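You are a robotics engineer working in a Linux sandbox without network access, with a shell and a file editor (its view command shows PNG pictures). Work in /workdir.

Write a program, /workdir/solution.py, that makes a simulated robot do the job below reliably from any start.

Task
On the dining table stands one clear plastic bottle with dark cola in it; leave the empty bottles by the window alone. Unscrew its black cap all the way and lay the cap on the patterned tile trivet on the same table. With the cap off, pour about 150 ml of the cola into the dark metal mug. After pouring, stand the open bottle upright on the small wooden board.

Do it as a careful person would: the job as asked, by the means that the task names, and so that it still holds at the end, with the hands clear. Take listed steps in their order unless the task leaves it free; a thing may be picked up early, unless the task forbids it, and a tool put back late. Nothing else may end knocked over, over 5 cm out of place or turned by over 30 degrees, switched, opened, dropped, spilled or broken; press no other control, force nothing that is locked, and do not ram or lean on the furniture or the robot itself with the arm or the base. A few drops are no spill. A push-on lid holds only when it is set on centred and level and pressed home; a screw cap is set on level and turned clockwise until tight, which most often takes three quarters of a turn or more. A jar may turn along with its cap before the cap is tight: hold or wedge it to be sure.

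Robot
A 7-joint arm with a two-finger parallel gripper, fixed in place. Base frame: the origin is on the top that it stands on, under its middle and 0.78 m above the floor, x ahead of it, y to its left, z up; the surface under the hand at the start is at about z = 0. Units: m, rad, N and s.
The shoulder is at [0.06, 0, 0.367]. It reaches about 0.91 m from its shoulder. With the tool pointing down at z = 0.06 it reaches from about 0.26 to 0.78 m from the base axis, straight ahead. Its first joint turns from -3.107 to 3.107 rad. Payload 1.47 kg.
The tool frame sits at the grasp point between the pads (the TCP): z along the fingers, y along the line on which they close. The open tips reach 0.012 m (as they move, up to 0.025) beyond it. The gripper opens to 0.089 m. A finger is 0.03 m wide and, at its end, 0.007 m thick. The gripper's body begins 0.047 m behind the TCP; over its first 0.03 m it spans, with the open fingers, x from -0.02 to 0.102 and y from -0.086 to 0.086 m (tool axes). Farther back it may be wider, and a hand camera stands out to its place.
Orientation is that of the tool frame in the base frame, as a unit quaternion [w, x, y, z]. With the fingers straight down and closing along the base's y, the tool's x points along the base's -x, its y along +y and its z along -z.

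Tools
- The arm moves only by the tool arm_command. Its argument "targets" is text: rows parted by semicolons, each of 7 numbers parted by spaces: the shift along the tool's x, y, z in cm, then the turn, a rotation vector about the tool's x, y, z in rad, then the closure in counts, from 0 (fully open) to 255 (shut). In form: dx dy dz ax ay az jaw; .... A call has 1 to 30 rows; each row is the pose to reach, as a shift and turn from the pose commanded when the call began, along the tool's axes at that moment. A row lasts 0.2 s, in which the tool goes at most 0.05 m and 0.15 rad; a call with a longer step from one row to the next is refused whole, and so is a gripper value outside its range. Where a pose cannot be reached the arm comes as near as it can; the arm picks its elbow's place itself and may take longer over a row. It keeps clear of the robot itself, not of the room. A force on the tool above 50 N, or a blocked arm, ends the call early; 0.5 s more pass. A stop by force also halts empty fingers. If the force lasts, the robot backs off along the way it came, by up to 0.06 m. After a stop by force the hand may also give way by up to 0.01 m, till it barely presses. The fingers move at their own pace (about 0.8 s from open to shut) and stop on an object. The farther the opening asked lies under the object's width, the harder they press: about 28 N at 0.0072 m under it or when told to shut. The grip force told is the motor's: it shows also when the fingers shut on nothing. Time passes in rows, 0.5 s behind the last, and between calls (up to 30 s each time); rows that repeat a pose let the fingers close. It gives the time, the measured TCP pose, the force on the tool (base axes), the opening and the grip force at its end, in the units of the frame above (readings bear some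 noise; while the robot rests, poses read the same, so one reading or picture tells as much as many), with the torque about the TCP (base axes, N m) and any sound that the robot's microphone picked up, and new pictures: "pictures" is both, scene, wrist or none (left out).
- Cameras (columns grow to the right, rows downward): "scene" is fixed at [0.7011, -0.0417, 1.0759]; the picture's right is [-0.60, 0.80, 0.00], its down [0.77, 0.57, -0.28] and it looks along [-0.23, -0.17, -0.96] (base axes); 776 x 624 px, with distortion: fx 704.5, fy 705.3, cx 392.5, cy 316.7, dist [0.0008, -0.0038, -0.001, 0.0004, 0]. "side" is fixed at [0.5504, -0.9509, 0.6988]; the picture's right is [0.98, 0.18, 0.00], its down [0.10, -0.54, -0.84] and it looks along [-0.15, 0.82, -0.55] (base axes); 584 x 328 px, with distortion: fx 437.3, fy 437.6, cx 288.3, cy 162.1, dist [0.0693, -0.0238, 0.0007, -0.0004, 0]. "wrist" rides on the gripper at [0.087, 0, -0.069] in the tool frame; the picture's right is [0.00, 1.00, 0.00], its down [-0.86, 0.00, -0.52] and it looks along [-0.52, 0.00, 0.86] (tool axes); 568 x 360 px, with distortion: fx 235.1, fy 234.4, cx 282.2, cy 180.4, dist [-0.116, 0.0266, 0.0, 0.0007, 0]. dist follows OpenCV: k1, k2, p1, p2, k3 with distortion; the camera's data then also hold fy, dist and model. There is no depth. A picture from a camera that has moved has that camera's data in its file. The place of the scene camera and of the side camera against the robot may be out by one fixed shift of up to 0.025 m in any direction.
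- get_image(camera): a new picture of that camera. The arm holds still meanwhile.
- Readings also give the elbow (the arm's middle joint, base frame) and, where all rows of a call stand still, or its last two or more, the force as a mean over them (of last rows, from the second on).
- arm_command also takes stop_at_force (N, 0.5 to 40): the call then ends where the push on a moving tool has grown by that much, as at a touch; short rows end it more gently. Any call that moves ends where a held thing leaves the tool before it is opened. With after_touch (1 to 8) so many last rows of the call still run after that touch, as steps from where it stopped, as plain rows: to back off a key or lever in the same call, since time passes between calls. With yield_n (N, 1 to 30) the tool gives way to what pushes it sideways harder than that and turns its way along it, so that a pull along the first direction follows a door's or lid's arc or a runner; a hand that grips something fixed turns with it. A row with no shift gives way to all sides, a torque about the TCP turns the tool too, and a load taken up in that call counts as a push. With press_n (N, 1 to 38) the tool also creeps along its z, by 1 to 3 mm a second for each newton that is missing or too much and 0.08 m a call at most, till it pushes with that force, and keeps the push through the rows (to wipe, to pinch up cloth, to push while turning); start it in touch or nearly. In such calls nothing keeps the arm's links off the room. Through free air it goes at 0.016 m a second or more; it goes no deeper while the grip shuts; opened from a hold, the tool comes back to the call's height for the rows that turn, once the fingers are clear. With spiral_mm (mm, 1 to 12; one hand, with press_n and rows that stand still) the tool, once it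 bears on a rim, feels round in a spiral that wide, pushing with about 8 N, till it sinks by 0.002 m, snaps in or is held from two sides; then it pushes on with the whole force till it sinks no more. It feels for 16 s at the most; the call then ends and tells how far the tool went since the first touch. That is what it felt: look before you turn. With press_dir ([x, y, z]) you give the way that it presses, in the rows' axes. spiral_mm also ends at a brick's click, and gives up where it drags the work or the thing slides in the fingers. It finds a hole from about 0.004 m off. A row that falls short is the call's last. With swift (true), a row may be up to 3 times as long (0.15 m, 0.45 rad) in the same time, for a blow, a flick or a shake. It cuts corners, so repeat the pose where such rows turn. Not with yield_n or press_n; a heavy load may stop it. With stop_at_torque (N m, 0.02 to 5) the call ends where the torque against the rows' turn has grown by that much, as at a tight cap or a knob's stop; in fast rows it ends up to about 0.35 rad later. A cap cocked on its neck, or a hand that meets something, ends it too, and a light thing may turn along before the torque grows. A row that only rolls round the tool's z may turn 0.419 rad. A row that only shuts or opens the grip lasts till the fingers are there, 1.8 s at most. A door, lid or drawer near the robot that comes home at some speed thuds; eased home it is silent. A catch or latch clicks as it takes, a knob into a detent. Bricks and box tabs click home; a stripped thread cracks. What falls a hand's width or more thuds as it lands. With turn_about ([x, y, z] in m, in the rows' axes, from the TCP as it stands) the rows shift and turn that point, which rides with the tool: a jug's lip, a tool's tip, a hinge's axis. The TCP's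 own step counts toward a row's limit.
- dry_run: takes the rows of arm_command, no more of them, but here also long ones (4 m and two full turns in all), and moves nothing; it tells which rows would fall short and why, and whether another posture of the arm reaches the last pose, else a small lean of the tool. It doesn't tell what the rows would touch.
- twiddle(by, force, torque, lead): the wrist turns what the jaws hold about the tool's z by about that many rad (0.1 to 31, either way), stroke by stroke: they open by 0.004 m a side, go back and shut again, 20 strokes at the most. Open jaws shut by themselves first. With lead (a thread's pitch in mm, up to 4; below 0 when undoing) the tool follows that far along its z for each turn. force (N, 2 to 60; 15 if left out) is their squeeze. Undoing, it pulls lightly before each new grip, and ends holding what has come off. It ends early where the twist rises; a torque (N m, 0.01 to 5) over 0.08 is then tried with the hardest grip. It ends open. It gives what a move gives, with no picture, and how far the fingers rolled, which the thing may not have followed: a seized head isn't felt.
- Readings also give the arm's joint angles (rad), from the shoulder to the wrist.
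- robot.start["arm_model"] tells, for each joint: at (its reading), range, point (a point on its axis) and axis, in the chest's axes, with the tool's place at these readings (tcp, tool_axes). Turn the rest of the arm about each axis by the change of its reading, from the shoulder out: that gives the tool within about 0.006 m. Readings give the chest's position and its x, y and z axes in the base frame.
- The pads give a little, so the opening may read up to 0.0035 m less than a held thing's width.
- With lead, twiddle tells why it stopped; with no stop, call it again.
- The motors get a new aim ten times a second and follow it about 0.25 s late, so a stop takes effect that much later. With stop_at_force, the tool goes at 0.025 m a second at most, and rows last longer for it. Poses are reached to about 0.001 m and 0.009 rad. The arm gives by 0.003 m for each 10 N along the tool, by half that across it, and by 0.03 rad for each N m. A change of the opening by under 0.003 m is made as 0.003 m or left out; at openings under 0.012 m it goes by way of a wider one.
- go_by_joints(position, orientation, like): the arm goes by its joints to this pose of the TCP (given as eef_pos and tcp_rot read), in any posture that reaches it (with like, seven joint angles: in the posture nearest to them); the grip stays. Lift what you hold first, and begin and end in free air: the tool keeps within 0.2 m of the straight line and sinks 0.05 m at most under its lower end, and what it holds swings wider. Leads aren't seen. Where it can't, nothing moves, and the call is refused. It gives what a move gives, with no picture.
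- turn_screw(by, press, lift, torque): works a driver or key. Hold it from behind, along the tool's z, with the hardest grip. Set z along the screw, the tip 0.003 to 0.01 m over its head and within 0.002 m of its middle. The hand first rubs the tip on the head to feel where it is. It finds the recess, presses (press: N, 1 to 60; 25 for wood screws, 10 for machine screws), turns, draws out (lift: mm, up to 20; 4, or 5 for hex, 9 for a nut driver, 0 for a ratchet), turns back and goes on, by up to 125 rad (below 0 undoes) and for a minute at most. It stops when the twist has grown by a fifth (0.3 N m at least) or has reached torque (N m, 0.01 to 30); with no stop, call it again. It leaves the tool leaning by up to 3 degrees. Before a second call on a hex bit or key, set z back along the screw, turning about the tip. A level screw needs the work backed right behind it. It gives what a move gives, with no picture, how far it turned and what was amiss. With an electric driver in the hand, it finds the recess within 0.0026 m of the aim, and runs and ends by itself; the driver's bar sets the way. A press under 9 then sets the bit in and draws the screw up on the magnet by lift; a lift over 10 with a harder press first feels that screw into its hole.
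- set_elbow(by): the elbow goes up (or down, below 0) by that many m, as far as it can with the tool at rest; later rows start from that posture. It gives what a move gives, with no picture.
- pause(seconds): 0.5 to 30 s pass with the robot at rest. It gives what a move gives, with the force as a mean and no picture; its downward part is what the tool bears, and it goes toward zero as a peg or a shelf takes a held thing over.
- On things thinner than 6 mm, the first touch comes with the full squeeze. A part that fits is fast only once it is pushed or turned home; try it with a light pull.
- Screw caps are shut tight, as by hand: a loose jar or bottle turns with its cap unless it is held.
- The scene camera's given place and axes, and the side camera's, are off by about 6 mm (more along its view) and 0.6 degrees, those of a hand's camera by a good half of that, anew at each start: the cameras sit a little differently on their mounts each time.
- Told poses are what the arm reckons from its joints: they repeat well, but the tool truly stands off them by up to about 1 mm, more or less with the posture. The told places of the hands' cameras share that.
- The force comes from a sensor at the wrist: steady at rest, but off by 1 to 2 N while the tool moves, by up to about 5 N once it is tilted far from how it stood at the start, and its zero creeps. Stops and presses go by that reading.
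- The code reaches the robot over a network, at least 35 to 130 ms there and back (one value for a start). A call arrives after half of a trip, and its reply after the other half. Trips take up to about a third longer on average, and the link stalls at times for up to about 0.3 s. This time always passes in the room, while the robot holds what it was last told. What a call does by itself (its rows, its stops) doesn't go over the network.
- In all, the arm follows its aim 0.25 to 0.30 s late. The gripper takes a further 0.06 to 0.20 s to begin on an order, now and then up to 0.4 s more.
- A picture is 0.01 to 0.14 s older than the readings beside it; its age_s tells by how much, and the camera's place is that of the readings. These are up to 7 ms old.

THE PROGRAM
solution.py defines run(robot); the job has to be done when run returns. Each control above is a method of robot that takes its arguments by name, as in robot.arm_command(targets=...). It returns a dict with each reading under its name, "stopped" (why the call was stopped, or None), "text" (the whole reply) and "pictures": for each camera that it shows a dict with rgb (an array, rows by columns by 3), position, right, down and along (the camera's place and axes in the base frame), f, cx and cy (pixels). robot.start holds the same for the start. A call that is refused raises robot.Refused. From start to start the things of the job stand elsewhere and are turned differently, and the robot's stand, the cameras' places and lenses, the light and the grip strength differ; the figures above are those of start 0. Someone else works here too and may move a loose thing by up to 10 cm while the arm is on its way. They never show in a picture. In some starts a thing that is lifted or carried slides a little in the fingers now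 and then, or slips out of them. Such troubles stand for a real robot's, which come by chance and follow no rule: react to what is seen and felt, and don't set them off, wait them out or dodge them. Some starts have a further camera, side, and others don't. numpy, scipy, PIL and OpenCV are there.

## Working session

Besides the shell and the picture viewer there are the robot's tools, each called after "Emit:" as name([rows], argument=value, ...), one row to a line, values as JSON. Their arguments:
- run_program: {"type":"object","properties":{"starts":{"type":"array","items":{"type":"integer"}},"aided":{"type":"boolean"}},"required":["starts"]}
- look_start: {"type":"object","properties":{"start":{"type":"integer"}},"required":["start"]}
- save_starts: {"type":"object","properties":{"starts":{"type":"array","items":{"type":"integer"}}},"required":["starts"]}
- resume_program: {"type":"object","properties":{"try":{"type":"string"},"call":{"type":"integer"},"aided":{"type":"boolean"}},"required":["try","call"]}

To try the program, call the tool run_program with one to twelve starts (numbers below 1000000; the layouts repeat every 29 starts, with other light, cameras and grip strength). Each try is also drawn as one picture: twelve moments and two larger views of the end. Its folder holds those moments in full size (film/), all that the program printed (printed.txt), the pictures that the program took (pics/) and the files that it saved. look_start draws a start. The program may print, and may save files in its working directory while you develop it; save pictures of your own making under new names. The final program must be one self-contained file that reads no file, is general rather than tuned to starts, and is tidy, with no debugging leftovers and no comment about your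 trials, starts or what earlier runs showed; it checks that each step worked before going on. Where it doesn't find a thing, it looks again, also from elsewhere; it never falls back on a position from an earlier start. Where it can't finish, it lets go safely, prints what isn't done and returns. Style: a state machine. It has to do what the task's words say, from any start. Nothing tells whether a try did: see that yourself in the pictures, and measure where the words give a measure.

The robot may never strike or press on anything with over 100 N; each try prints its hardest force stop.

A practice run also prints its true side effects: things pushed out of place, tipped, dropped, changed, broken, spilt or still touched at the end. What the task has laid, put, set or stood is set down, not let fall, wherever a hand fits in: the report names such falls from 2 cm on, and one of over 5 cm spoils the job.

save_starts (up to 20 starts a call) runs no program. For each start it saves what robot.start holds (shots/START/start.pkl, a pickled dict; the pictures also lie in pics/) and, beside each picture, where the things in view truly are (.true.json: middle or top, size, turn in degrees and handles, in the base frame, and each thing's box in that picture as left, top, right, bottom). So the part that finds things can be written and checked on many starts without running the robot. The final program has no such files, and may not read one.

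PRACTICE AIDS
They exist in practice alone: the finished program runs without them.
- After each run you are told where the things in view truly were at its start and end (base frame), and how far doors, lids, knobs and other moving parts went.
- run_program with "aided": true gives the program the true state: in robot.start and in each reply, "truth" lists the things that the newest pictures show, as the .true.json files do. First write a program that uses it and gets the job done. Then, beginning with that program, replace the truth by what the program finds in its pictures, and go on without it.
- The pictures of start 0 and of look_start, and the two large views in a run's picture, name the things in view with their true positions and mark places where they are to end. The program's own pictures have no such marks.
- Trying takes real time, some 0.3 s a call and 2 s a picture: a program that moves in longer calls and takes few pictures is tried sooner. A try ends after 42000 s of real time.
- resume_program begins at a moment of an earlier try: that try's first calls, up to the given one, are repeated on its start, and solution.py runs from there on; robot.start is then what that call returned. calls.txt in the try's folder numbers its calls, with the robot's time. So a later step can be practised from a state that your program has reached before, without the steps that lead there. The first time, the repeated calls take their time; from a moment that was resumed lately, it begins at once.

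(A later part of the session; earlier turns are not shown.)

```bash
cd /workdir && wc -l src/*.py && cat dev/build.sh && cat src/00_head.py
```

```text
   62 src/00_head.py
  120 src/10_kin.py
  121 src/20_hand.py
   59 src/30_view.py
  168 src/40_things.py
  110 src/50_plan.py
   65 src/55_flow.py
  414 src/60_job.py
 1119 total
#!/bin/bash
cd /workdir; cat src/*.py > solution.py; for f in "$@"; do cat dev/$f.py >> solution.py; done; python3 -c "import ast;ast.parse(open('solution.py').read())"
"""Unscrews a cola bottle, lays the cap on a trivet, pours 150 ml into a mug, stands the bottle on a board."""
import time
from collections import Counter, namedtuple

import cv2
import numpy as np
from scipy.spatial.transform import Rotation

# The things (m). Heights are above the table; the bottle stands on a thin mat.
BOTTLE_RADIUS, BOTTLE_HEIGHT, MAT_TOP = 0.04, 0.248, 0.005
CAP_RADIUS, CAP_HEIGHT, CAP_TOP = 0.019, 0.024, 0.257
MUG_RADIUS, MUG_TOP, HANDLE_REACH, HANDLE_TOP = 0.04, 0.151, 0.068, 0.13
BOARD_HALF, BOARD_TOP = (0.1, 0.075), 0.012
TRIVET_RADIUS, TRIVET_TOP = 0.1, 0.016
RING_RADIUS, RING_HEIGHT, BAND_TOP = 0.017, 0.2225, 0.0275      # marks on the bottle, above its foot
COLA_RADIUS, EMPTY_WEIGHT = 0.039, 1.65
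INSIDE = ([0.002, 0.15, RING_HEIGHT], [COLA_RADIUS, COLA_RADIUS, 0.0136])    # the bottle's inner radius by height
SHIFT_REACH = 0.14          # a thing that was moved is sought this far round its last place

# The arm.
OPEN, AJAR, SHUT = 0, 100, 255
TWIST = 0.4                 # turn of the downward tool from straight out; keeps the last joint off its end
STRETCHED, LEANED_BACK = 0.4, 0.9   # elbow and shoulder angles to stay away from
TOUCH = 5                   # N
LOOSE_TWIST = 0.2           # N m; a cap that turns with less is loose
OVER_BOTTLE, SAFE_HEIGHT = 0.305, 0.42
ARM_RADII = [0.1, 0.1, 0.09, 0.1, 0.1, 0.09, 0.07, 0.065, 0.065]
FOREARM = 6                 # the first of these spheres that can come near the table
HAND_SPHERES = np.array([   # x, y, z in the tool frame, radius
    [0, 0, -0.25, 0.055], [0, 0, -0.2, 0.048], [0, 0, -0.155, 0.048], [0, 0, -0.11, 0.048],
    [0, 0.045, -0.065, 0.042], [0, -0.045, -0.065, 0.042], [0, 0.055, -0.015, 0.028],
    [0, -0.055, -0.015, 0.028], [0.087, 0, -0.075, 0.025], [0.05, 0, -0.09, 0.02],
    [-0.04, 0, -0.09, 0.03]])
HELD_BODY = np.array([[0, 0, 0, 0.042], [0.047, 0, 0.012, 0.042], [0.093, 0, 0.022, 0.045]])
HELD_NECK = np.array([[-0.045, 0, -0.006, 0.04], [-0.095, 0, -0.016, 0.025]])
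NOTHING = np.zeros((0, 4))

# Holding the bottle and pouring.
GRASP_DIP, GRASP_HEIGHT, CARRY_HEIGHT = np.radians(12), 0.135, 0.34
STAND_OFF, LAST_LOOK = 0.18, 0.09   # distances from which the hand looks at the bottle
GRASP_SHORT = 0.004         # the TCP stays short of the bottle's axis, to keep the palm off it
LIP_HEIGHT = ([0, 20, 40, 55, 70, 80, 90], [0.453, 0.42, 0.35, 0.28, 0.212, 0.193, 0.183])   # by tilt in degrees
DRY_TILT, FULL_TILT, TILT_STEP = 55, 100, 3.5
DOSE, ENOUGH = 150, 130     # ml
ML_PER_NEWTON = 100
WEIR = 345000               # ml a second, over the square of the cola's head above the lip
LAST_HEAD = 0.004           # the head at which the pour is to end
NOISE_AT_REST, NOISE_OF_MOVE = 2.5, 25   # ml between two weighings
ROW_TIME, STOP_LAG = 0.2, 0.45          # s
MOVE_AGE, WEIGHING_AGE = 0.25, 0.73     # s by which a move's end and the weighed flow precede the reply

# Pictures.
FAINT_EDGE = 0.012          # slope of the log brightness, per pixel, that counts as half an edge
YAW_STEP = np.radians(10)
SURVEY_HEIGHT = 0.54
SURVEYS = [(-0.25, 0.33), (-0.45, 0.45), (-0.8, 0.3), (0.3, 0.4)]   # bearing and radius of the hand's rounds


class Stuck(Exception):
    """The job cannot go on."""
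```

```bash
cd /workdir && cat src/60_job.py
```

```text
# ------------------------------------------------------------------ the job


class Job:
    """The state machine. Each state is a method that returns the next state, or None at the end."""

    def __init__(self, robot):
        self.hand = Hand(robot)
        self.model = self.hand.model
        self.eyes = Eyes(self.hand)
        scene = View(robot.start["pictures"]["scene"])
        self.middle = scene.origin - scene.axes[2] * scene.origin[2] / scene.axes[2, 2]
        self.spots = {}         # name -> (x, y, yaw)
        self.scene_error = {}   # name -> how far beside its place the scene camera shows the thing
        self.doubted = []       # places at which the scene camera has missed a thing
        self.blind = Counter()  # approach -> how often the bottle could not be made out from there
        self.resting = None     # a pose in which the held thing can be set down
        self.push = 25          # N on the cap while it is broken loose
        self.filled = None      # ml in the bottle before pouring, by its level
        self.cola = None        # ml in it now
        self.poured = 0.0
        self.cap_off = self.cap_laid = self.bottle_stood = False

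    def run(self):
        state, visits = self.survey, Counter()
        try:
            while state:
                name = state.__name__
                visits[name] += 1
                if visits[name] > 8:
                    raise Stuck(f"the step {name} keeps failing")
                print(f"{self.hand.time:6.1f} s  {name}")
                state = state()
        except (Stuck, self.hand.robot.Refused) as trouble:
            print("Giving up:", trouble)
            self.let_go()
        print("Not done: " + ", ".join(self.to_do()) if self.to_do() else f"Done, with {self.poured:.0f} ml poured.")

    def to_do(self):
        steps = {"unscrew the cap": self.cap_off, "lay the cap on the trivet": self.cap_laid,
                 f"pour {DOSE} ml into the mug ({self.poured:.0f} ml are in it)": self.poured > ENOUGH,
                 "stand the bottle on the board": self.bottle_stood}
        return [step for step, done in steps.items() if not done]

    # ---- looking

    def seek(self, thing, views):
        """Finds a thing round its last place, or anywhere if that is not known."""
        near, reach = (self.spots[thing.name], SHIFT_REACH) if thing.name in self.spots else (self.middle, 0.6)
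        spot = find(thing, views, near, reach, self.look_alike(thing))
        if spot is None:
            return False
        if thing is not OPEN_BOTTLE or apart(spot, near) > 0.015:   # else the fingers knew its place better
            self.spots[thing.name] = spot
        return True

    def look_alike(self, thing):
        """The place of the thing that `thing` could be mistaken for."""
        return self.spots.get({"bottle": "mug", "mug": "bottle"}.get(thing.name))

    def match_cameras(self, thing, pairs):
        """Learns the scene camera's error at a thing from pictures of both cameras."""
        spot, errors = self.spots[thing.name], []
        for wrist, scene in pairs:
            true, shown = find(thing, [wrist], spot, 0.03), find(thing, [scene], spot, 0.07)
            if true is not None and shown is not None:
                errors.append((shown - true) * [1, 1, 0])
        if errors:
            self.scene_error[thing.name] = np.mean(errors, 0)

    def have_moved(self, *things):
        """Whether the scene camera misses one of the things at its place. No place is doubted twice."""
        view = self.eyes.scene()
        for thing in (each for each in things if each.name in self.scene_error):
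            spot = self.spots[thing.name]
            doubted = any(apart(spot, each) < 0.015 for each in self.doubted)
            if not doubted and is_gone(thing, view, spot + self.scene_error[thing.name]):
                self.doubted.append(spot)
                return True
        return False

    def obstacles(self):
        mug = self.spots["mug"]
        return ROBOT_BASE + [Obstacle(mug, MUG_RADIUS, MUG_TOP), Obstacle(mug, HANDLE_REACH, HANDLE_TOP)]

    def choose(self, ways, later=(), more_obstacles=()):
        """The best of the ways from the present posture, or None."""
        postures = np.tile(self.hand.joints, (len(ways), 1))
        best = best_way(self.model, postures, ways, later, self.obstacles() + list(more_obstacles))
        return None if best is None else ways[best]

    def look_for(self, things):
        """Looks the table over, from ever other places, till it has found the things. Gives those that it has not."""
        for aside, radius in SURVEYS:
            pairs = []
            for bearing in self.model.bearing(self.middle) + aside + np.array([0.5, 0.0, -0.5]):
                self.hand.hover(at_height(self.model.shoulder, SURVEY_HEIGHT) + radius * heading(bearing))
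                pairs.append((self.eyes.wrist(), self.eyes.scene()))
            for thing in things:
                if not self.seek(thing, [wrist for wrist, _ in pairs]):
                    self.spots.pop(thing.name, None)
                elif thing in (MUG, BOARD):
                    self.match_cameras(thing, pairs)
            things = [thing for thing in things if thing.name not in self.spots]
            if not things:
                break
        return things

    def survey(self):
        """Sees how things stand, with empty fingers, and takes up the first step that is not done."""
        self.hand.rise(0.33)
        bottle = OPEN_BOTTLE if self.cap_off else CAPPED_BOTTLE
        lost = self.look_for([bottle, MUG, BOARD, TRIVET] + [CAP] * self.cap_off)
        if lost:
            self.cap_laid &= CAP not in lost
            self.bottle_stood &= bottle not in lost
            raise Stuck("cannot find the " + ", ".join(thing.name for thing in lost))
        if not self.cap_off:
            return self.grip_cap
        self.cap_laid = apart(self.spots["cap"], self.spots["trivet"]) < TRIVET_RADIUS - CAP_RADIUS
        self.bottle_stood = on_board(self.spots["bottle"], self.spots["board"])
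        if not self.cap_laid:
            return self.fetch_cap
        return self.grip_bottle if self.to_do() else None

    def sight(self, thing):
        """Sights a thing from two opposite sides, which cancels the camera's error, and stays over it."""
        hand, spot = self.hand, self.spots[thing.name]
        hand.hover(at_height(spot, OVER_BOTTLE), TWIST + np.pi)
        first = find(thing, [self.eyes.wrist()], spot, 0.04)
        for _ in range(2):
            hand.roll(np.pi / 2)
        second = find(thing, [self.eyes.wrist()], spot, 0.04)
        if first is None or second is None or apart(first, second) > 0.025:
            return False
        self.eyes.mount += hand.axes.T @ at_height(first - second, 0) / 2
        self.spots[thing.name] = (first + second) / 2
        hand.move(at_height(self.spots[thing.name], OVER_BOTTLE), hand.upright())
        hand.tare()
        return True

    # ---- the cap

    def grip_cap(self):
        hand = self.hand
        if not self.sight(CAPPED_BOTTLE):
            return self.survey
        if hand.move(at_height(self.spots["bottle"], CAP_TOP), step=0.005, stop_at_force=2 * TOUCH):
            hand.grip(SHUT)
            self.resting = (hand.place, hand.axes)
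            if hand.holds(2 * CAP_RADIUS):
                return self.loosen_cap
        return self.back_off

    def press_centred(self, push):
        """Pushes the bottle down, giving way sideways till it stands flat on its whole foot."""
        hand = self.hand
        for _ in range(10):
            aim = (hand.place + self.spots["bottle"]) / 2 + 0.0002 * hand.force
            hand.move(at_height(aim, hand.place[2]), hand.upright(), rest=2, press_n=push)
            if apart(hand.force, (0, 0)) < 1.5 and abs(hand.force[2] - push) < 3:
                break

    def wind_back(self):
        """Takes a new grip on the cap if the wrist is near the end of its turn."""
        hand = self.hand
        if hand.joints[6] < -1.0:
            hand.grip(AJAR)
            for stroke in [(2.6 - hand.joints[6]) / 2] * 2:
                hand.roll(stroke)
            hand.grip(SHUT)

    def loosen_cap(self):
        """Breaks the cap loose while the push holds the bottle fast on its mat."""
        self.wind_back()
        self.press_centred(self.push)
        for _ in range(2):
            self.hand.roll(-0.35)
        self.push = 35
        return self.unscrew_cap if abs(self.hand.twist) < LOOSE_TWIST else self.loosen_cap

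    def unscrew_cap(self):
        """Turns the cap well past the end of its thread, then tries whether it lifts off."""
        hand = self.hand
        self.press_centred(3)
        for _ in range(4):
            self.wind_back()
            hand.move(at_height(self.spots["bottle"], hand.place[2] + 0.0003), hand.upright())
            hand.roll(-1.8, press_n=3)
        seated = hand.place
        hand.move(seated + 0.01 * UP, step=0.005)
        if hand.weigh() > 2:
            hand.move(seated, step=0.003)
            return self.loosen_cap
        beside = seated - 0.2 * heading(self.model.bearing(seated))
        self.cap_off, self.resting = True, (at_height(beside, MAT_TOP + CAP_HEIGHT), hand.axes)
        return self.lay_cap

    def lay_cap(self):
        hand, aimed = self.hand, self.spots["trivet"]
        self.spots.pop("cap", None)
        hand.rise(OVER_BOTTLE, step=0.01)
        if not hand.holds(2 * CAP_RADIUS):
            return self.put_back
        way = self.choose(reach_down_ways(self.model, aimed, TRIVET_TOP + CAP_HEIGHT, 0.03))
        if way is None:
            raise Stuck("cannot reach the trivet")
        low, axes = way.poses[1]
        for height in (OVER_BOTTLE, 0.15):
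            hand.move(at_height(low, height), axes)
            if not hand.holds(2 * CAP_RADIUS) or not self.seek(TRIVET, [self.eyes.wrist()]):
                return self.put_back
            if apart(self.spots["trivet"], aimed) > 0.02:
                return self.lay_cap
        hand.move(low + 0.04 * UP)
        if hand.holds(2 * CAP_RADIUS) and hand.touch_down(low, axes):
            self.spots["cap"] = at_height(low, 0)
        return self.back_off

    def fetch_cap(self):
        """Picks the cap up from where it has fallen or been put."""
        hand = self.hand
        if not self.sight(CAP):
            return self.survey
        way = self.choose(reach_down_ways(self.model, self.spots["cap"], CAP_HEIGHT, 0),
                          more_obstacles=[Obstacle(self.spots["bottle"], BOTTLE_RADIUS, CAP_TOP)])
        if way is None:
            raise Stuck("cannot reach the cap")
        low, axes = way.poses[1]
        hand.jaw = AJAR
        hand.move(*way.poses[0])
        hand.move(low + 0.06 * UP)
        hand.touch_down(low, axes)
        hand.move(hand.place + 0.005 * UP)
        hand.grip(SHUT)
        self.resting = (hand.place, hand.axes)
        return self.lay_cap if hand.holds(2 * CAP_RADIUS) else self.back_off

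    # ---- the bottle

    def grip_bottle(self):
        """Comes at the bottle from the side that suits pouring and setting down, and lifts it."""
        hand, model, spot = self.hand, self.model, self.spots["bottle"]
        floor = BOARD_TOP if self.bottle_stood else MAT_TOP
        ways = [way._replace(cost=way.cost + self.blind[way.choice]) for way in grasp_ways(model, spot, floor)]
        postures = np.array([model.sideways(*way.poses[0], np.sign(way.choice)) for way in ways])
        later = [pour_ways(model, self.spots["mug"]), stand_ways(model, self.spots["board"])]
        best = best_way(model, postures, ways, later, self.obstacles() + [Obstacle(self.spots["cap"], 0.03, 0.04)])
        if best is None:
            raise Stuck("cannot reach the bottle from the side")
        high, far, near, (hold, axes), _ = ways[best].poses
        hand.swing(*high, postures[best])
        if self.have_moved(MUG):
            return self.survey
        aside = np.zeros(3)
        for place, _ in (far, near):
            hand.move(place + aside, axes)
            view = self.eyes.wrist()
            foot = foot_seen(view, at_height(spot, floor))
            if foot is None or apart(foot, spot) > 0.024:
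                self.blind[ways[best].choice] += 1
                return self.back_off
            aside = axes[:, 1] * (axes[:, 1] @ (foot - hold))
        self.cola = cola_seen(view, foot)
        if not hand.move(hold + aside, axes, step=0.005, stop_at_force=2 * TOUCH):
            return self.back_off
        hand.tare()
        hand.grip(SHUT)
        if not hand.holds(2 * BOTTLE_RADIUS):
            return self.back_off
        self.resting, self.bottle_stood = (hold + aside, axes), False
        self.spots["bottle"] = spot + aside
        if not self.poured:
            self.filled = self.cola
        return self.lift_bottle

    def lift_bottle(self):
        """Lifts a little to feel that the grip bears the bottle, then all the way, and weighs the cola."""
        hand = self.hand
        for height, step in ((hand.place[2] + 0.015, 0.005), (CARRY_HEIGHT, 0.015)):
            hand.rise(height, step)
            weight = hand.weigh()
            if weight < 2 * EMPTY_WEIGHT or not hand.holds(2 * BOTTLE_RADIUS):
                return self.put_back
        weighed = ML_PER_NEWTON * (weight - EMPTY_WEIGHT)
        self.cola = np.clip(self.cola or weighed, weighed - 80, weighed + 80)
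        return self.carry_bottle

    def carry_bottle(self):
        if not self.hand.holds(2 * BOTTLE_RADIUS):
            return self.put_back
        if self.have_moved(MUG, BOARD):
            return self.look_again
        return self.stand_bottle if self.poured > ENOUGH else self.pour

    def look_again(self):
        """Takes the bottle back over its old place, out of the scene camera's way, and seeks the mug and board."""
        place, axes = self.resting
        if not self.hand.move(at_height(place, CARRY_HEIGHT), axes, step=0.02):
            return self.put_back
        view = self.eyes.scene()
        for thing in (each for each in (MUG, BOARD) if each.name in self.scene_error):
            error = self.scene_error[thing.name]
            shown = find(thing._replace(sure=0.65), [view], self.spots[thing.name] + error, SHIFT_REACH)
            if shown is None:
                return self.put_back
            self.spots[thing.name] = shown - error
        return self.carry_bottle

    def tilt(self, way, flow, angle):
        """Tilts the bottle over the mug to an angle in degrees."""
        hand = self.hand
        rows = int(abs(angle - hand.tilt()) / TILT_STEP) + 1
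        hand.follow([pour_pose(*way.choice, each) for each in np.linspace(hand.tilt(), angle, rows + 1)[1:]])
        flow.tilted(hand.tilt(), rows, hand.time)

    def pour(self):
        hand = self.hand
        way = self.choose(pour_ways(self.model, self.spots["mug"]), [stand_ways(self.model, self.spots["board"])])
        if way is None or not hand.move(*way.poses[0], step=0.02):
            return self.put_back
        if self.have_moved(MUG):
            return self.look_again
        flow = Flow(self.cola, hand.time)
        self.tilt(way, flow, DRY_TILT)
        if self.have_moved(MUG):
            self.tilt(way, flow, 0)
            return self.look_again
        self.dose(way, flow, DOSE - self.poured)
        self.tilt(way, flow, 0)
        self.poured += flow.likely(flow.gone)
        self.cola = flow.likely(flow.held - flow.gone)
        return self.carry_bottle

    def dose(self, way, flow, wanted):
        """Lets the cola run at a steady tilt, weighing all the while, and stops it in time."""
        hand, deadline = self.hand, self.hand.time + 40
        flow.weigh(hand.weigh(0.5), hand.time)
        while hand.holds(2 * BOTTLE_RADIUS) and hand.time < deadline:
            if flow.tilt_for(wanted) > flow.tilt + 1:
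                self.tilt(way, flow, flow.tilt_for(wanted))
            flow.weigh(hand.weigh(0.5), hand.time)
            if flow.seconds_left(wanted) < 1.0:
                time.sleep(max(flow.seconds_left(wanted), 0))
                break
        self.tilt(way, flow, flow.tilt - 1.9 * TILT_STEP)

    def stand_bottle(self):
        hand = self.hand
        way = self.choose(stand_ways(self.model, self.spots["board"]))
        if way is None or not hand.move(*way.poses[0], step=0.02):
            return self.put_back
        if self.have_moved(MUG, BOARD):
            return self.look_again
        (stand, axes), behind = way.poses[1:3]
        self.resting, self.spots["bottle"] = (stand, axes), way.choice
        if not (hand.move(stand + 0.07 * UP, axes, step=0.02) and hand.touch_down(stand, axes)):
            return self.put_back
        hand.grip(OPEN)
        hand.move(*behind, step=0.015)
        self.check_dose(at_height(way.choice, BOARD_TOP))
        hand.rise(SAFE_HEIGHT)
        return self.survey

    def check_dose(self, spot):
        """Takes the drop of the cola's level as a second measure of what was poured."""
        view = self.eyes.wrist()
        foot = foot_seen(view, spot)
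        left = None if foot is None else cola_seen(view, foot)
        if left is not None and self.filled is not None:
            by_level = self.filled - left
            print(f"Poured {self.poured:.0f} ml by weight, {by_level:.0f} ml by level.")
            if abs(by_level - self.poured) < 80:
                self.poured += 0.8 * (by_level - self.poured)

    # ---- getting out of trouble

    def put_back(self):
        """Sets down what is held."""
        hand = self.hand
        if hand.is_laden():
            place, axes = self.resting
            if apart(hand.place, place) > 0.02:
                hand.rise(CARRY_HEIGHT + 0.04)
                hand.move(at_height(place, hand.place[2]), axes, step=0.02)
            hand.touch_down(place, axes)
        return self.back_off

    def back_off(self):
        """Opens the fingers, draws the hand back along them and takes it up."""
        hand = self.hand
        hand.grip(OPEN)
        hand.move(hand.place - LAST_LOOK * hand.axes[:, 2], step=0.015)
        hand.rise(SAFE_HEIGHT)
        return self.survey

    def let_go(self):
        try:
            if self.hand.jaw != OPEN:
                self.put_back()
                self.back_off()
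        except self.hand.robot.Refused as trouble:
            print("Cannot let go:", trouble)


def on_board(spot, board):
    offset = turn(-UP * board[2]) @ (spot - board)
    return all(np.abs(offset[:2]) < np.array(BOARD_HALF) - BOTTLE_RADIUS)


def run(robot):
    Job(robot).run()
```

```bash
cd /workdir && cat src/10_kin.py src/20_hand.py src/30_view.py
```

```text
# ------------------------------------------------------------------ geometry

UP = np.array([0.0, 0.0, 1.0])


def turn(vector):
    """Rotation matrix of a rotation vector."""
    return Rotation.from_rotvec(vector).as_matrix()


def turn_vector(matrix):
    return Rotation.from_matrix(matrix).as_rotvec()


def heading(angle):
    return np.array([np.cos(angle), np.sin(angle), 0.0])


def at_height(point, z):
    return np.array([point[0], point[1], z])


def apart(points, other):
    """Distance on the table."""
    return np.hypot(points[..., 0] - other[0], points[..., 1] - other[1])


def tool_down(angle):
    """Fingers straight down, the hand camera looking out along `angle`."""
    return turn(UP * angle) @ np.diag([-1.0, 1.0, -1.0])


def tool_sideways(angle):
    """Fingers along `angle` and a little downward, the hand camera underneath."""
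    return tool_down(angle) @ turn([0.0, GRASP_DIP - np.pi / 2, 0.0])


def points_down(axes):
    return axes[2, 2] < -0.9


def between(start, end, step, step_turn):
    """Evenly spaced poses from behind `start` up to `end`."""
    (p0, r0), (p1, r1) = start, end
    swing = turn_vector(r0.T @ r1)
    n = int(np.ceil(max(np.linalg.norm(p1 - p0) / step, np.linalg.norm(swing) / step_turn, 1)))
    return [(p0 + (p1 - p0) * k / n, r0 @ turn(swing * k / n)) for k in range(1, n + 1)]


class ArmModel:
    """Kinematics of the arm, for many postures at once."""

    def __init__(self, start):
        model, chest = start["arm_model"], np.array(start["chest position"])
        self.zero = np.array(model["at"])
        self.low, self.high = np.array(model["range"]).T
        self.points = np.array(model["point"]) + chest
        self.axes = np.array(model["axis"])
        self.axes /= np.linalg.norm(self.axes, axis=1, keepdims=True)
        self.tcp = np.array(model["tcp"]) + chest
        self.tool = np.array(model["tool_axes"]).T
        self.shoulder = self.points[0]
        self.skew = [np.cross(np.eye(3), axis) for axis in self.axes]

    def bearing(self, point):
        return np.arctan2(point[1] - self.shoulder[1], point[0] - self.shoulder[0])

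    def radius(self, point):
        return np.hypot(point[0] - self.shoulder[0], point[1] - self.shoulder[1])

    def forward(self, q):
        """Tool places, tool axes, joint points and joint axes of the postures q (n x 7)."""
        rot, shift = np.tile(np.eye(3), (len(q), 1, 1)), np.zeros((len(q), 3))
        points, axes = [], []
        for i, skew in enumerate(self.skew):
            points.append(rot @ self.points[i] + shift)
            axes.append(rot @ self.axes[i])
            angle = (q[:, i] - self.zero[i])[:, None, None]
            rot = rot @ (np.eye(3) + np.sin(angle) * skew + (1 - np.cos(angle)) * (skew @ skew))
            shift = points[-1] - rot @ self.points[i]
        return rot @ self.tcp + shift, rot @ self.tool, np.stack(points, 1), np.stack(axes, 1)

    def solve(self, q, places, turns, rounds):
        """The postures reached from q by least joint motion, and what they miss by."""
        for _ in range(rounds):
            tcp, tool, points, axes = self.forward(q)
            miss = np.hstack([places - tcp, 0.3 * turn_vector(turns @ tool.transpose(0, 2, 1))])
            jac = np.concatenate([np.cross(axes, tcp[:, None] - points), 0.3 * axes], 2)
            gram = jac.transpose(0, 2, 1) @ jac + 1e-4 * np.eye(6)
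            step = (jac @ np.linalg.solve(gram, miss[..., None]))[..., 0]
            step /= np.maximum(1, np.abs(step).max(1, keepdims=True) / 0.3)
            q = np.clip(q + step, self.low, self.high)
        return q, np.linalg.norm(miss, axis=1)

    def room(self, q):
        """How far (rad) each posture is from a joint's end, a stretched elbow or leaning far back."""
        return np.column_stack([q - self.low, self.high - q, q[:, 3] - STRETCHED, q[:, 1] + LEANED_BACK]).min(1)

    def downward(self, place, twist):
        """The posture with the tool at `place`, pointing down, turned by `twist` from straight out."""
        bearing = self.bearing(place)
        seed = [bearing, 0.4, 0.0, 1.5, 0.0, 1.2, np.pi - twist]
        return self.solve(np.array([seed]), place[None], tool_down(bearing + twist)[None], 30)[0][0]

    def sideways(self, place, axes, side):
        """The posture for a level tool that points to the left (side 1) or right (-1) of straight out."""
        seed = [self.bearing(place) - 0.1 * side, 0.1, 0.0, 2.0, 2.0 * side, 1.1, 0.7 * side]
        return self.solve(np.array([seed]), place[None], axes[None], 30)[0][0]

    def spheres(self, q, held):
        """Spheres that cover the arm, the hand and what it holds: their middles (n x k x 3) and radii."""
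        tcp, tool, points, axes = self.forward(q)
        shoulder, elbow, wrist = points[:, 0], points[:, 3] - 0.06 * axes[:, 3], points[:, 4]
        links = [shoulder + share * (elbow - shoulder) for share in (0.0, 0.33, 0.66, 1.0)]
        links += [elbow + share * (wrist - elbow) for share in (0.2, 0.4, 0.6, 0.8, 1.0)]
        riding = np.vstack([HAND_SPHERES, held])
        hand = tcp[:, None] + riding[:, :3] @ tool.transpose(0, 2, 1)
        return np.hstack([np.stack(links, 1), hand]), np.concatenate([ARM_RADII, riding[:, 3]])


# ------------------------------------------------------------------ the robot


class Hand:
    """The robot's controls, in absolute poses, with its latest readings."""

    def __init__(self, robot):
        self.robot = robot
        self.model = ArmModel(robot.start)
        self.jaw = OPEN
        self.zero = np.zeros(4)
        self.read(robot.start)

    def read(self, reply):
        w, x, y, z = reply["tcp_rot"]
        self.place = np.array(reply["eef_pos"])
        self.axes = Rotation.from_quat([x, y, z, w]).as_matrix()
        self.joints = np.array(reply["joint angles"])
        *force, self.twist = np.append(reply.get("mean force", reply["ft_force"]), reply["moment"][2]) - self.zero
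        self.force = np.array(force)
        self.opening = reply["grip_width"]
        self.time = reply["time"]
        self.stopped = reply["stopped"]

    def follow(self, poses, **options):
        """Goes through the poses, one row each. Tells whether it got to the end."""
        for first in range(0, len(poses), 30):
            rows = []
            for place, axes in poses[first:first + 30]:
                shift = 100 * self.axes.T @ (place - self.place)
                numbers = np.concatenate([shift, turn_vector(self.axes.T @ axes)])
                rows.append(" ".join(f"{n:.4f}" for n in numbers) + f" {self.jaw}")
            self.read(self.robot.arm_command(targets="; ".join(rows), pictures="none", **options))
            if self.stopped:
                return False
        return True

    def move(self, place=None, axes=None, step=0.03, rest=0, **options):
        """A straight move, `step` m a row at most, then `rest` rows still."""
        goal = (self.place if place is None else place, self.axes if axes is None else axes)
        return self.follow(between((self.place, self.axes), goal, step, 4 * step) + [goal] * rest, **options)

    def rise(self, height, step=0.03):
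        return self.place[2] > height or self.move(at_height(self.place, height), step=step)

    def roll(self, angle, **options):
        """Turns the tool about its fingers; below 0 is the way that undoes a cap."""
        angles = np.linspace(0, angle, int(np.ceil(abs(angle) / 0.4)) + 1)[1:]
        return self.follow([(self.place, self.axes @ turn(UP * each)) for each in angles], **options)

    def grip(self, jaw):
        self.jaw = jaw
        self.move()

    def holds(self, width):
        return self.jaw == SHUT and abs(self.opening - width) < 0.006

    def is_laden(self):
        return self.jaw == SHUT and self.opening > 0.012

    def tilt(self):
        """How far a bottle in the fingers leans, in degrees."""
        return np.degrees(np.arccos(np.clip(self.axes[2] @ tool_sideways(0)[2], -1, 1)))

    def upright(self):
        """The tool's present turn, with the fingers exactly down."""
        return tool_down(np.arctan2(-self.axes[1, 0], -self.axes[0, 0]))

    def swing(self, place, axes, like):
        """Goes to a pose by the joints, in the posture nearest to `like`."""
        x, y, z, w = Rotation.from_matrix(axes).as_quat().tolist()
        self.read(self.robot.go_by_joints(position=place.tolist(), orientation=[w, x, y, z], like=like.tolist()))
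        if self.stopped:
            raise Stuck(f"the arm was stopped on its way ({self.stopped})")

    def hover(self, place, twist=TWIST):
        self.swing(place, tool_down(self.model.bearing(place) + twist), self.model.downward(place, twist))

    def weigh(self, seconds=1.0):
        """The downward force on the tool at rest."""
        self.read(self.robot.pause(seconds=seconds))
        return -self.force[2]

    def tare(self):
        self.weigh()
        self.zero = self.zero + np.append(self.force, self.twist)
        self.force, self.twist = np.zeros(3), 0.0

    def touch_down(self, place, axes):
        """Sinks till it has met something twice at one height, gently near the pose where that is due."""
        if self.place[2] > place[2] + 0.01:
            self.move(place + 0.008 * UP, axes, step=0.005, stop_at_force=TOUCH)
        before = np.inf
        while not self.move(place - 0.02 * UP, axes, step=0.002, stop_at_force=TOUCH):
            if before - self.place[2] < 0.002:
                return True
            before = self.place[2]
        return False


class Eyes:
    """The two cameras that are used. `mount` corrects the hand camera's place, in the tool's axes."""

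    def __init__(self, hand):
        self.hand = hand
        self.mount = np.zeros(3)

    def picture(self, camera):
        return self.hand.robot.get_image(camera=camera)["pictures"][camera]

    def wrist(self):
        return View(self.picture("wrist"), self.hand.axes @ self.mount)

    def scene(self):
        view = View(self.picture("scene"))
        held = np.vstack([HELD_BODY, HELD_NECK]) if self.hand.jaw == SHUT else NOTHING
        middles, radii = self.hand.model.spheres(self.hand.joints[None], held)
        view.hide(middles[0], radii)
        return view


# ------------------------------------------------------------------ pictures


class View:
    """One picture with its camera, whose told place is corrected by `shift`."""

    def __init__(self, picture, shift=0.0):
        self.origin = np.array(picture["position"], float) + shift
        self.axes = np.array([picture["right"], picture["down"], picture["along"]], float)
        self.focal = np.array([picture["f"], picture.get("fy", picture["f"])], np.float32)
        self.centre = np.array([picture["cx"], picture["cy"]], np.float32)
        self.lens = np.array(picture.get("dist", np.zeros(5)), float)
        rgb = np.log(cv2.GaussianBlur(np.asarray(picture["rgb"], np.float32), (0, 0), 0.9) + 10)
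        self.light = rgb.mean(2)
        self.warmth = rgb[..., 0] - rgb[..., 1]
        self.free = np.ones_like(self.light)
        down, right = np.gradient(rgb, axis=(0, 1))
        strength = (right ** 2 + down ** 2).mean(2) + FAINT_EDGE ** 2
        slant = np.dstack([(down ** 2 - right ** 2).mean(2), -2 * (right * down).mean(2)])
        self.edges = cv2.GaussianBlur(slant / strength[..., None], (0, 0), 0.8)

    def project(self, points):
        """Pixels of points (... x 3); points outside the lens's field get a pixel far outside."""
        local = ((points - self.origin) @ self.axes.T).astype(np.float32)
        depth = np.maximum(local[..., 2], 1e-3)
        x, y = local[..., 0] / depth, local[..., 1] / depth
        r2 = np.minimum(x * x + y * y, 4.0)
        k1, k2, p1, p2, k3 = self.lens.tolist()
        radial = 1 + r2 * (k1 + r2 * (k2 + r2 * k3))
        bent = np.stack([x * radial + 2 * p1 * x * y + p2 * (r2 + 2 * x * x),
                         y * radial + p1 * (r2 + 2 * y * y) + 2 * p2 * x * y], -1)
        return np.where(r2[..., None] < 4.0, bent * self.focal + self.centre, np.float32(-1e4))

    def sample(self, layer, points):
        """A layer's values at points (n x m x 3), and how free the sight of each is."""
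        pixels = self.project(points)
        return (cv2.remap(layer, pixels, None, cv2.INTER_LINEAR),
                cv2.remap(self.free, pixels, None, cv2.INTER_LINEAR))

    def trace(self, lines):
        """How well edges run along each piece of the lines (n x m x 3), and its free sight."""
        pixels = self.project(lines)
        middle = (pixels[:, 1:] + pixels[:, :-1]) / 2
        x, y = np.moveaxis(np.diff(pixels, axis=1), -1, 0)
        edge = cv2.remap(self.edges, middle, None, cv2.INTER_LINEAR)
        along = (edge[..., 0] * (x * x - y * y) + edge[..., 1] * 2 * x * y) / (x * x + y * y + 1e-6)
        return along, cv2.remap(self.free, middle, None, cv2.INTER_LINEAR)

    def contrast(self, layer, high, low, clear):
        """Whether the layer is higher at the points `high` than at `low`, and their free sight."""
        (first, free_first), (second, free_second) = self.sample(layer, high), self.sample(layer, low)
        return np.tanh((first - second) / clear), free_first * free_second

    def hide(self, middles, radii):
        """Marks what lies behind the spheres as out of sight."""
        depths = (middles - self.origin) @ self.axes[2]
        for pixel, radius, depth in zip(self.project(middles), radii, depths):
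            if depth > radius:
                cv2.circle(self.free, (int(pixel[0]), int(pixel[1])), int(self.focal[0] * radius / depth), 0, -1)
```

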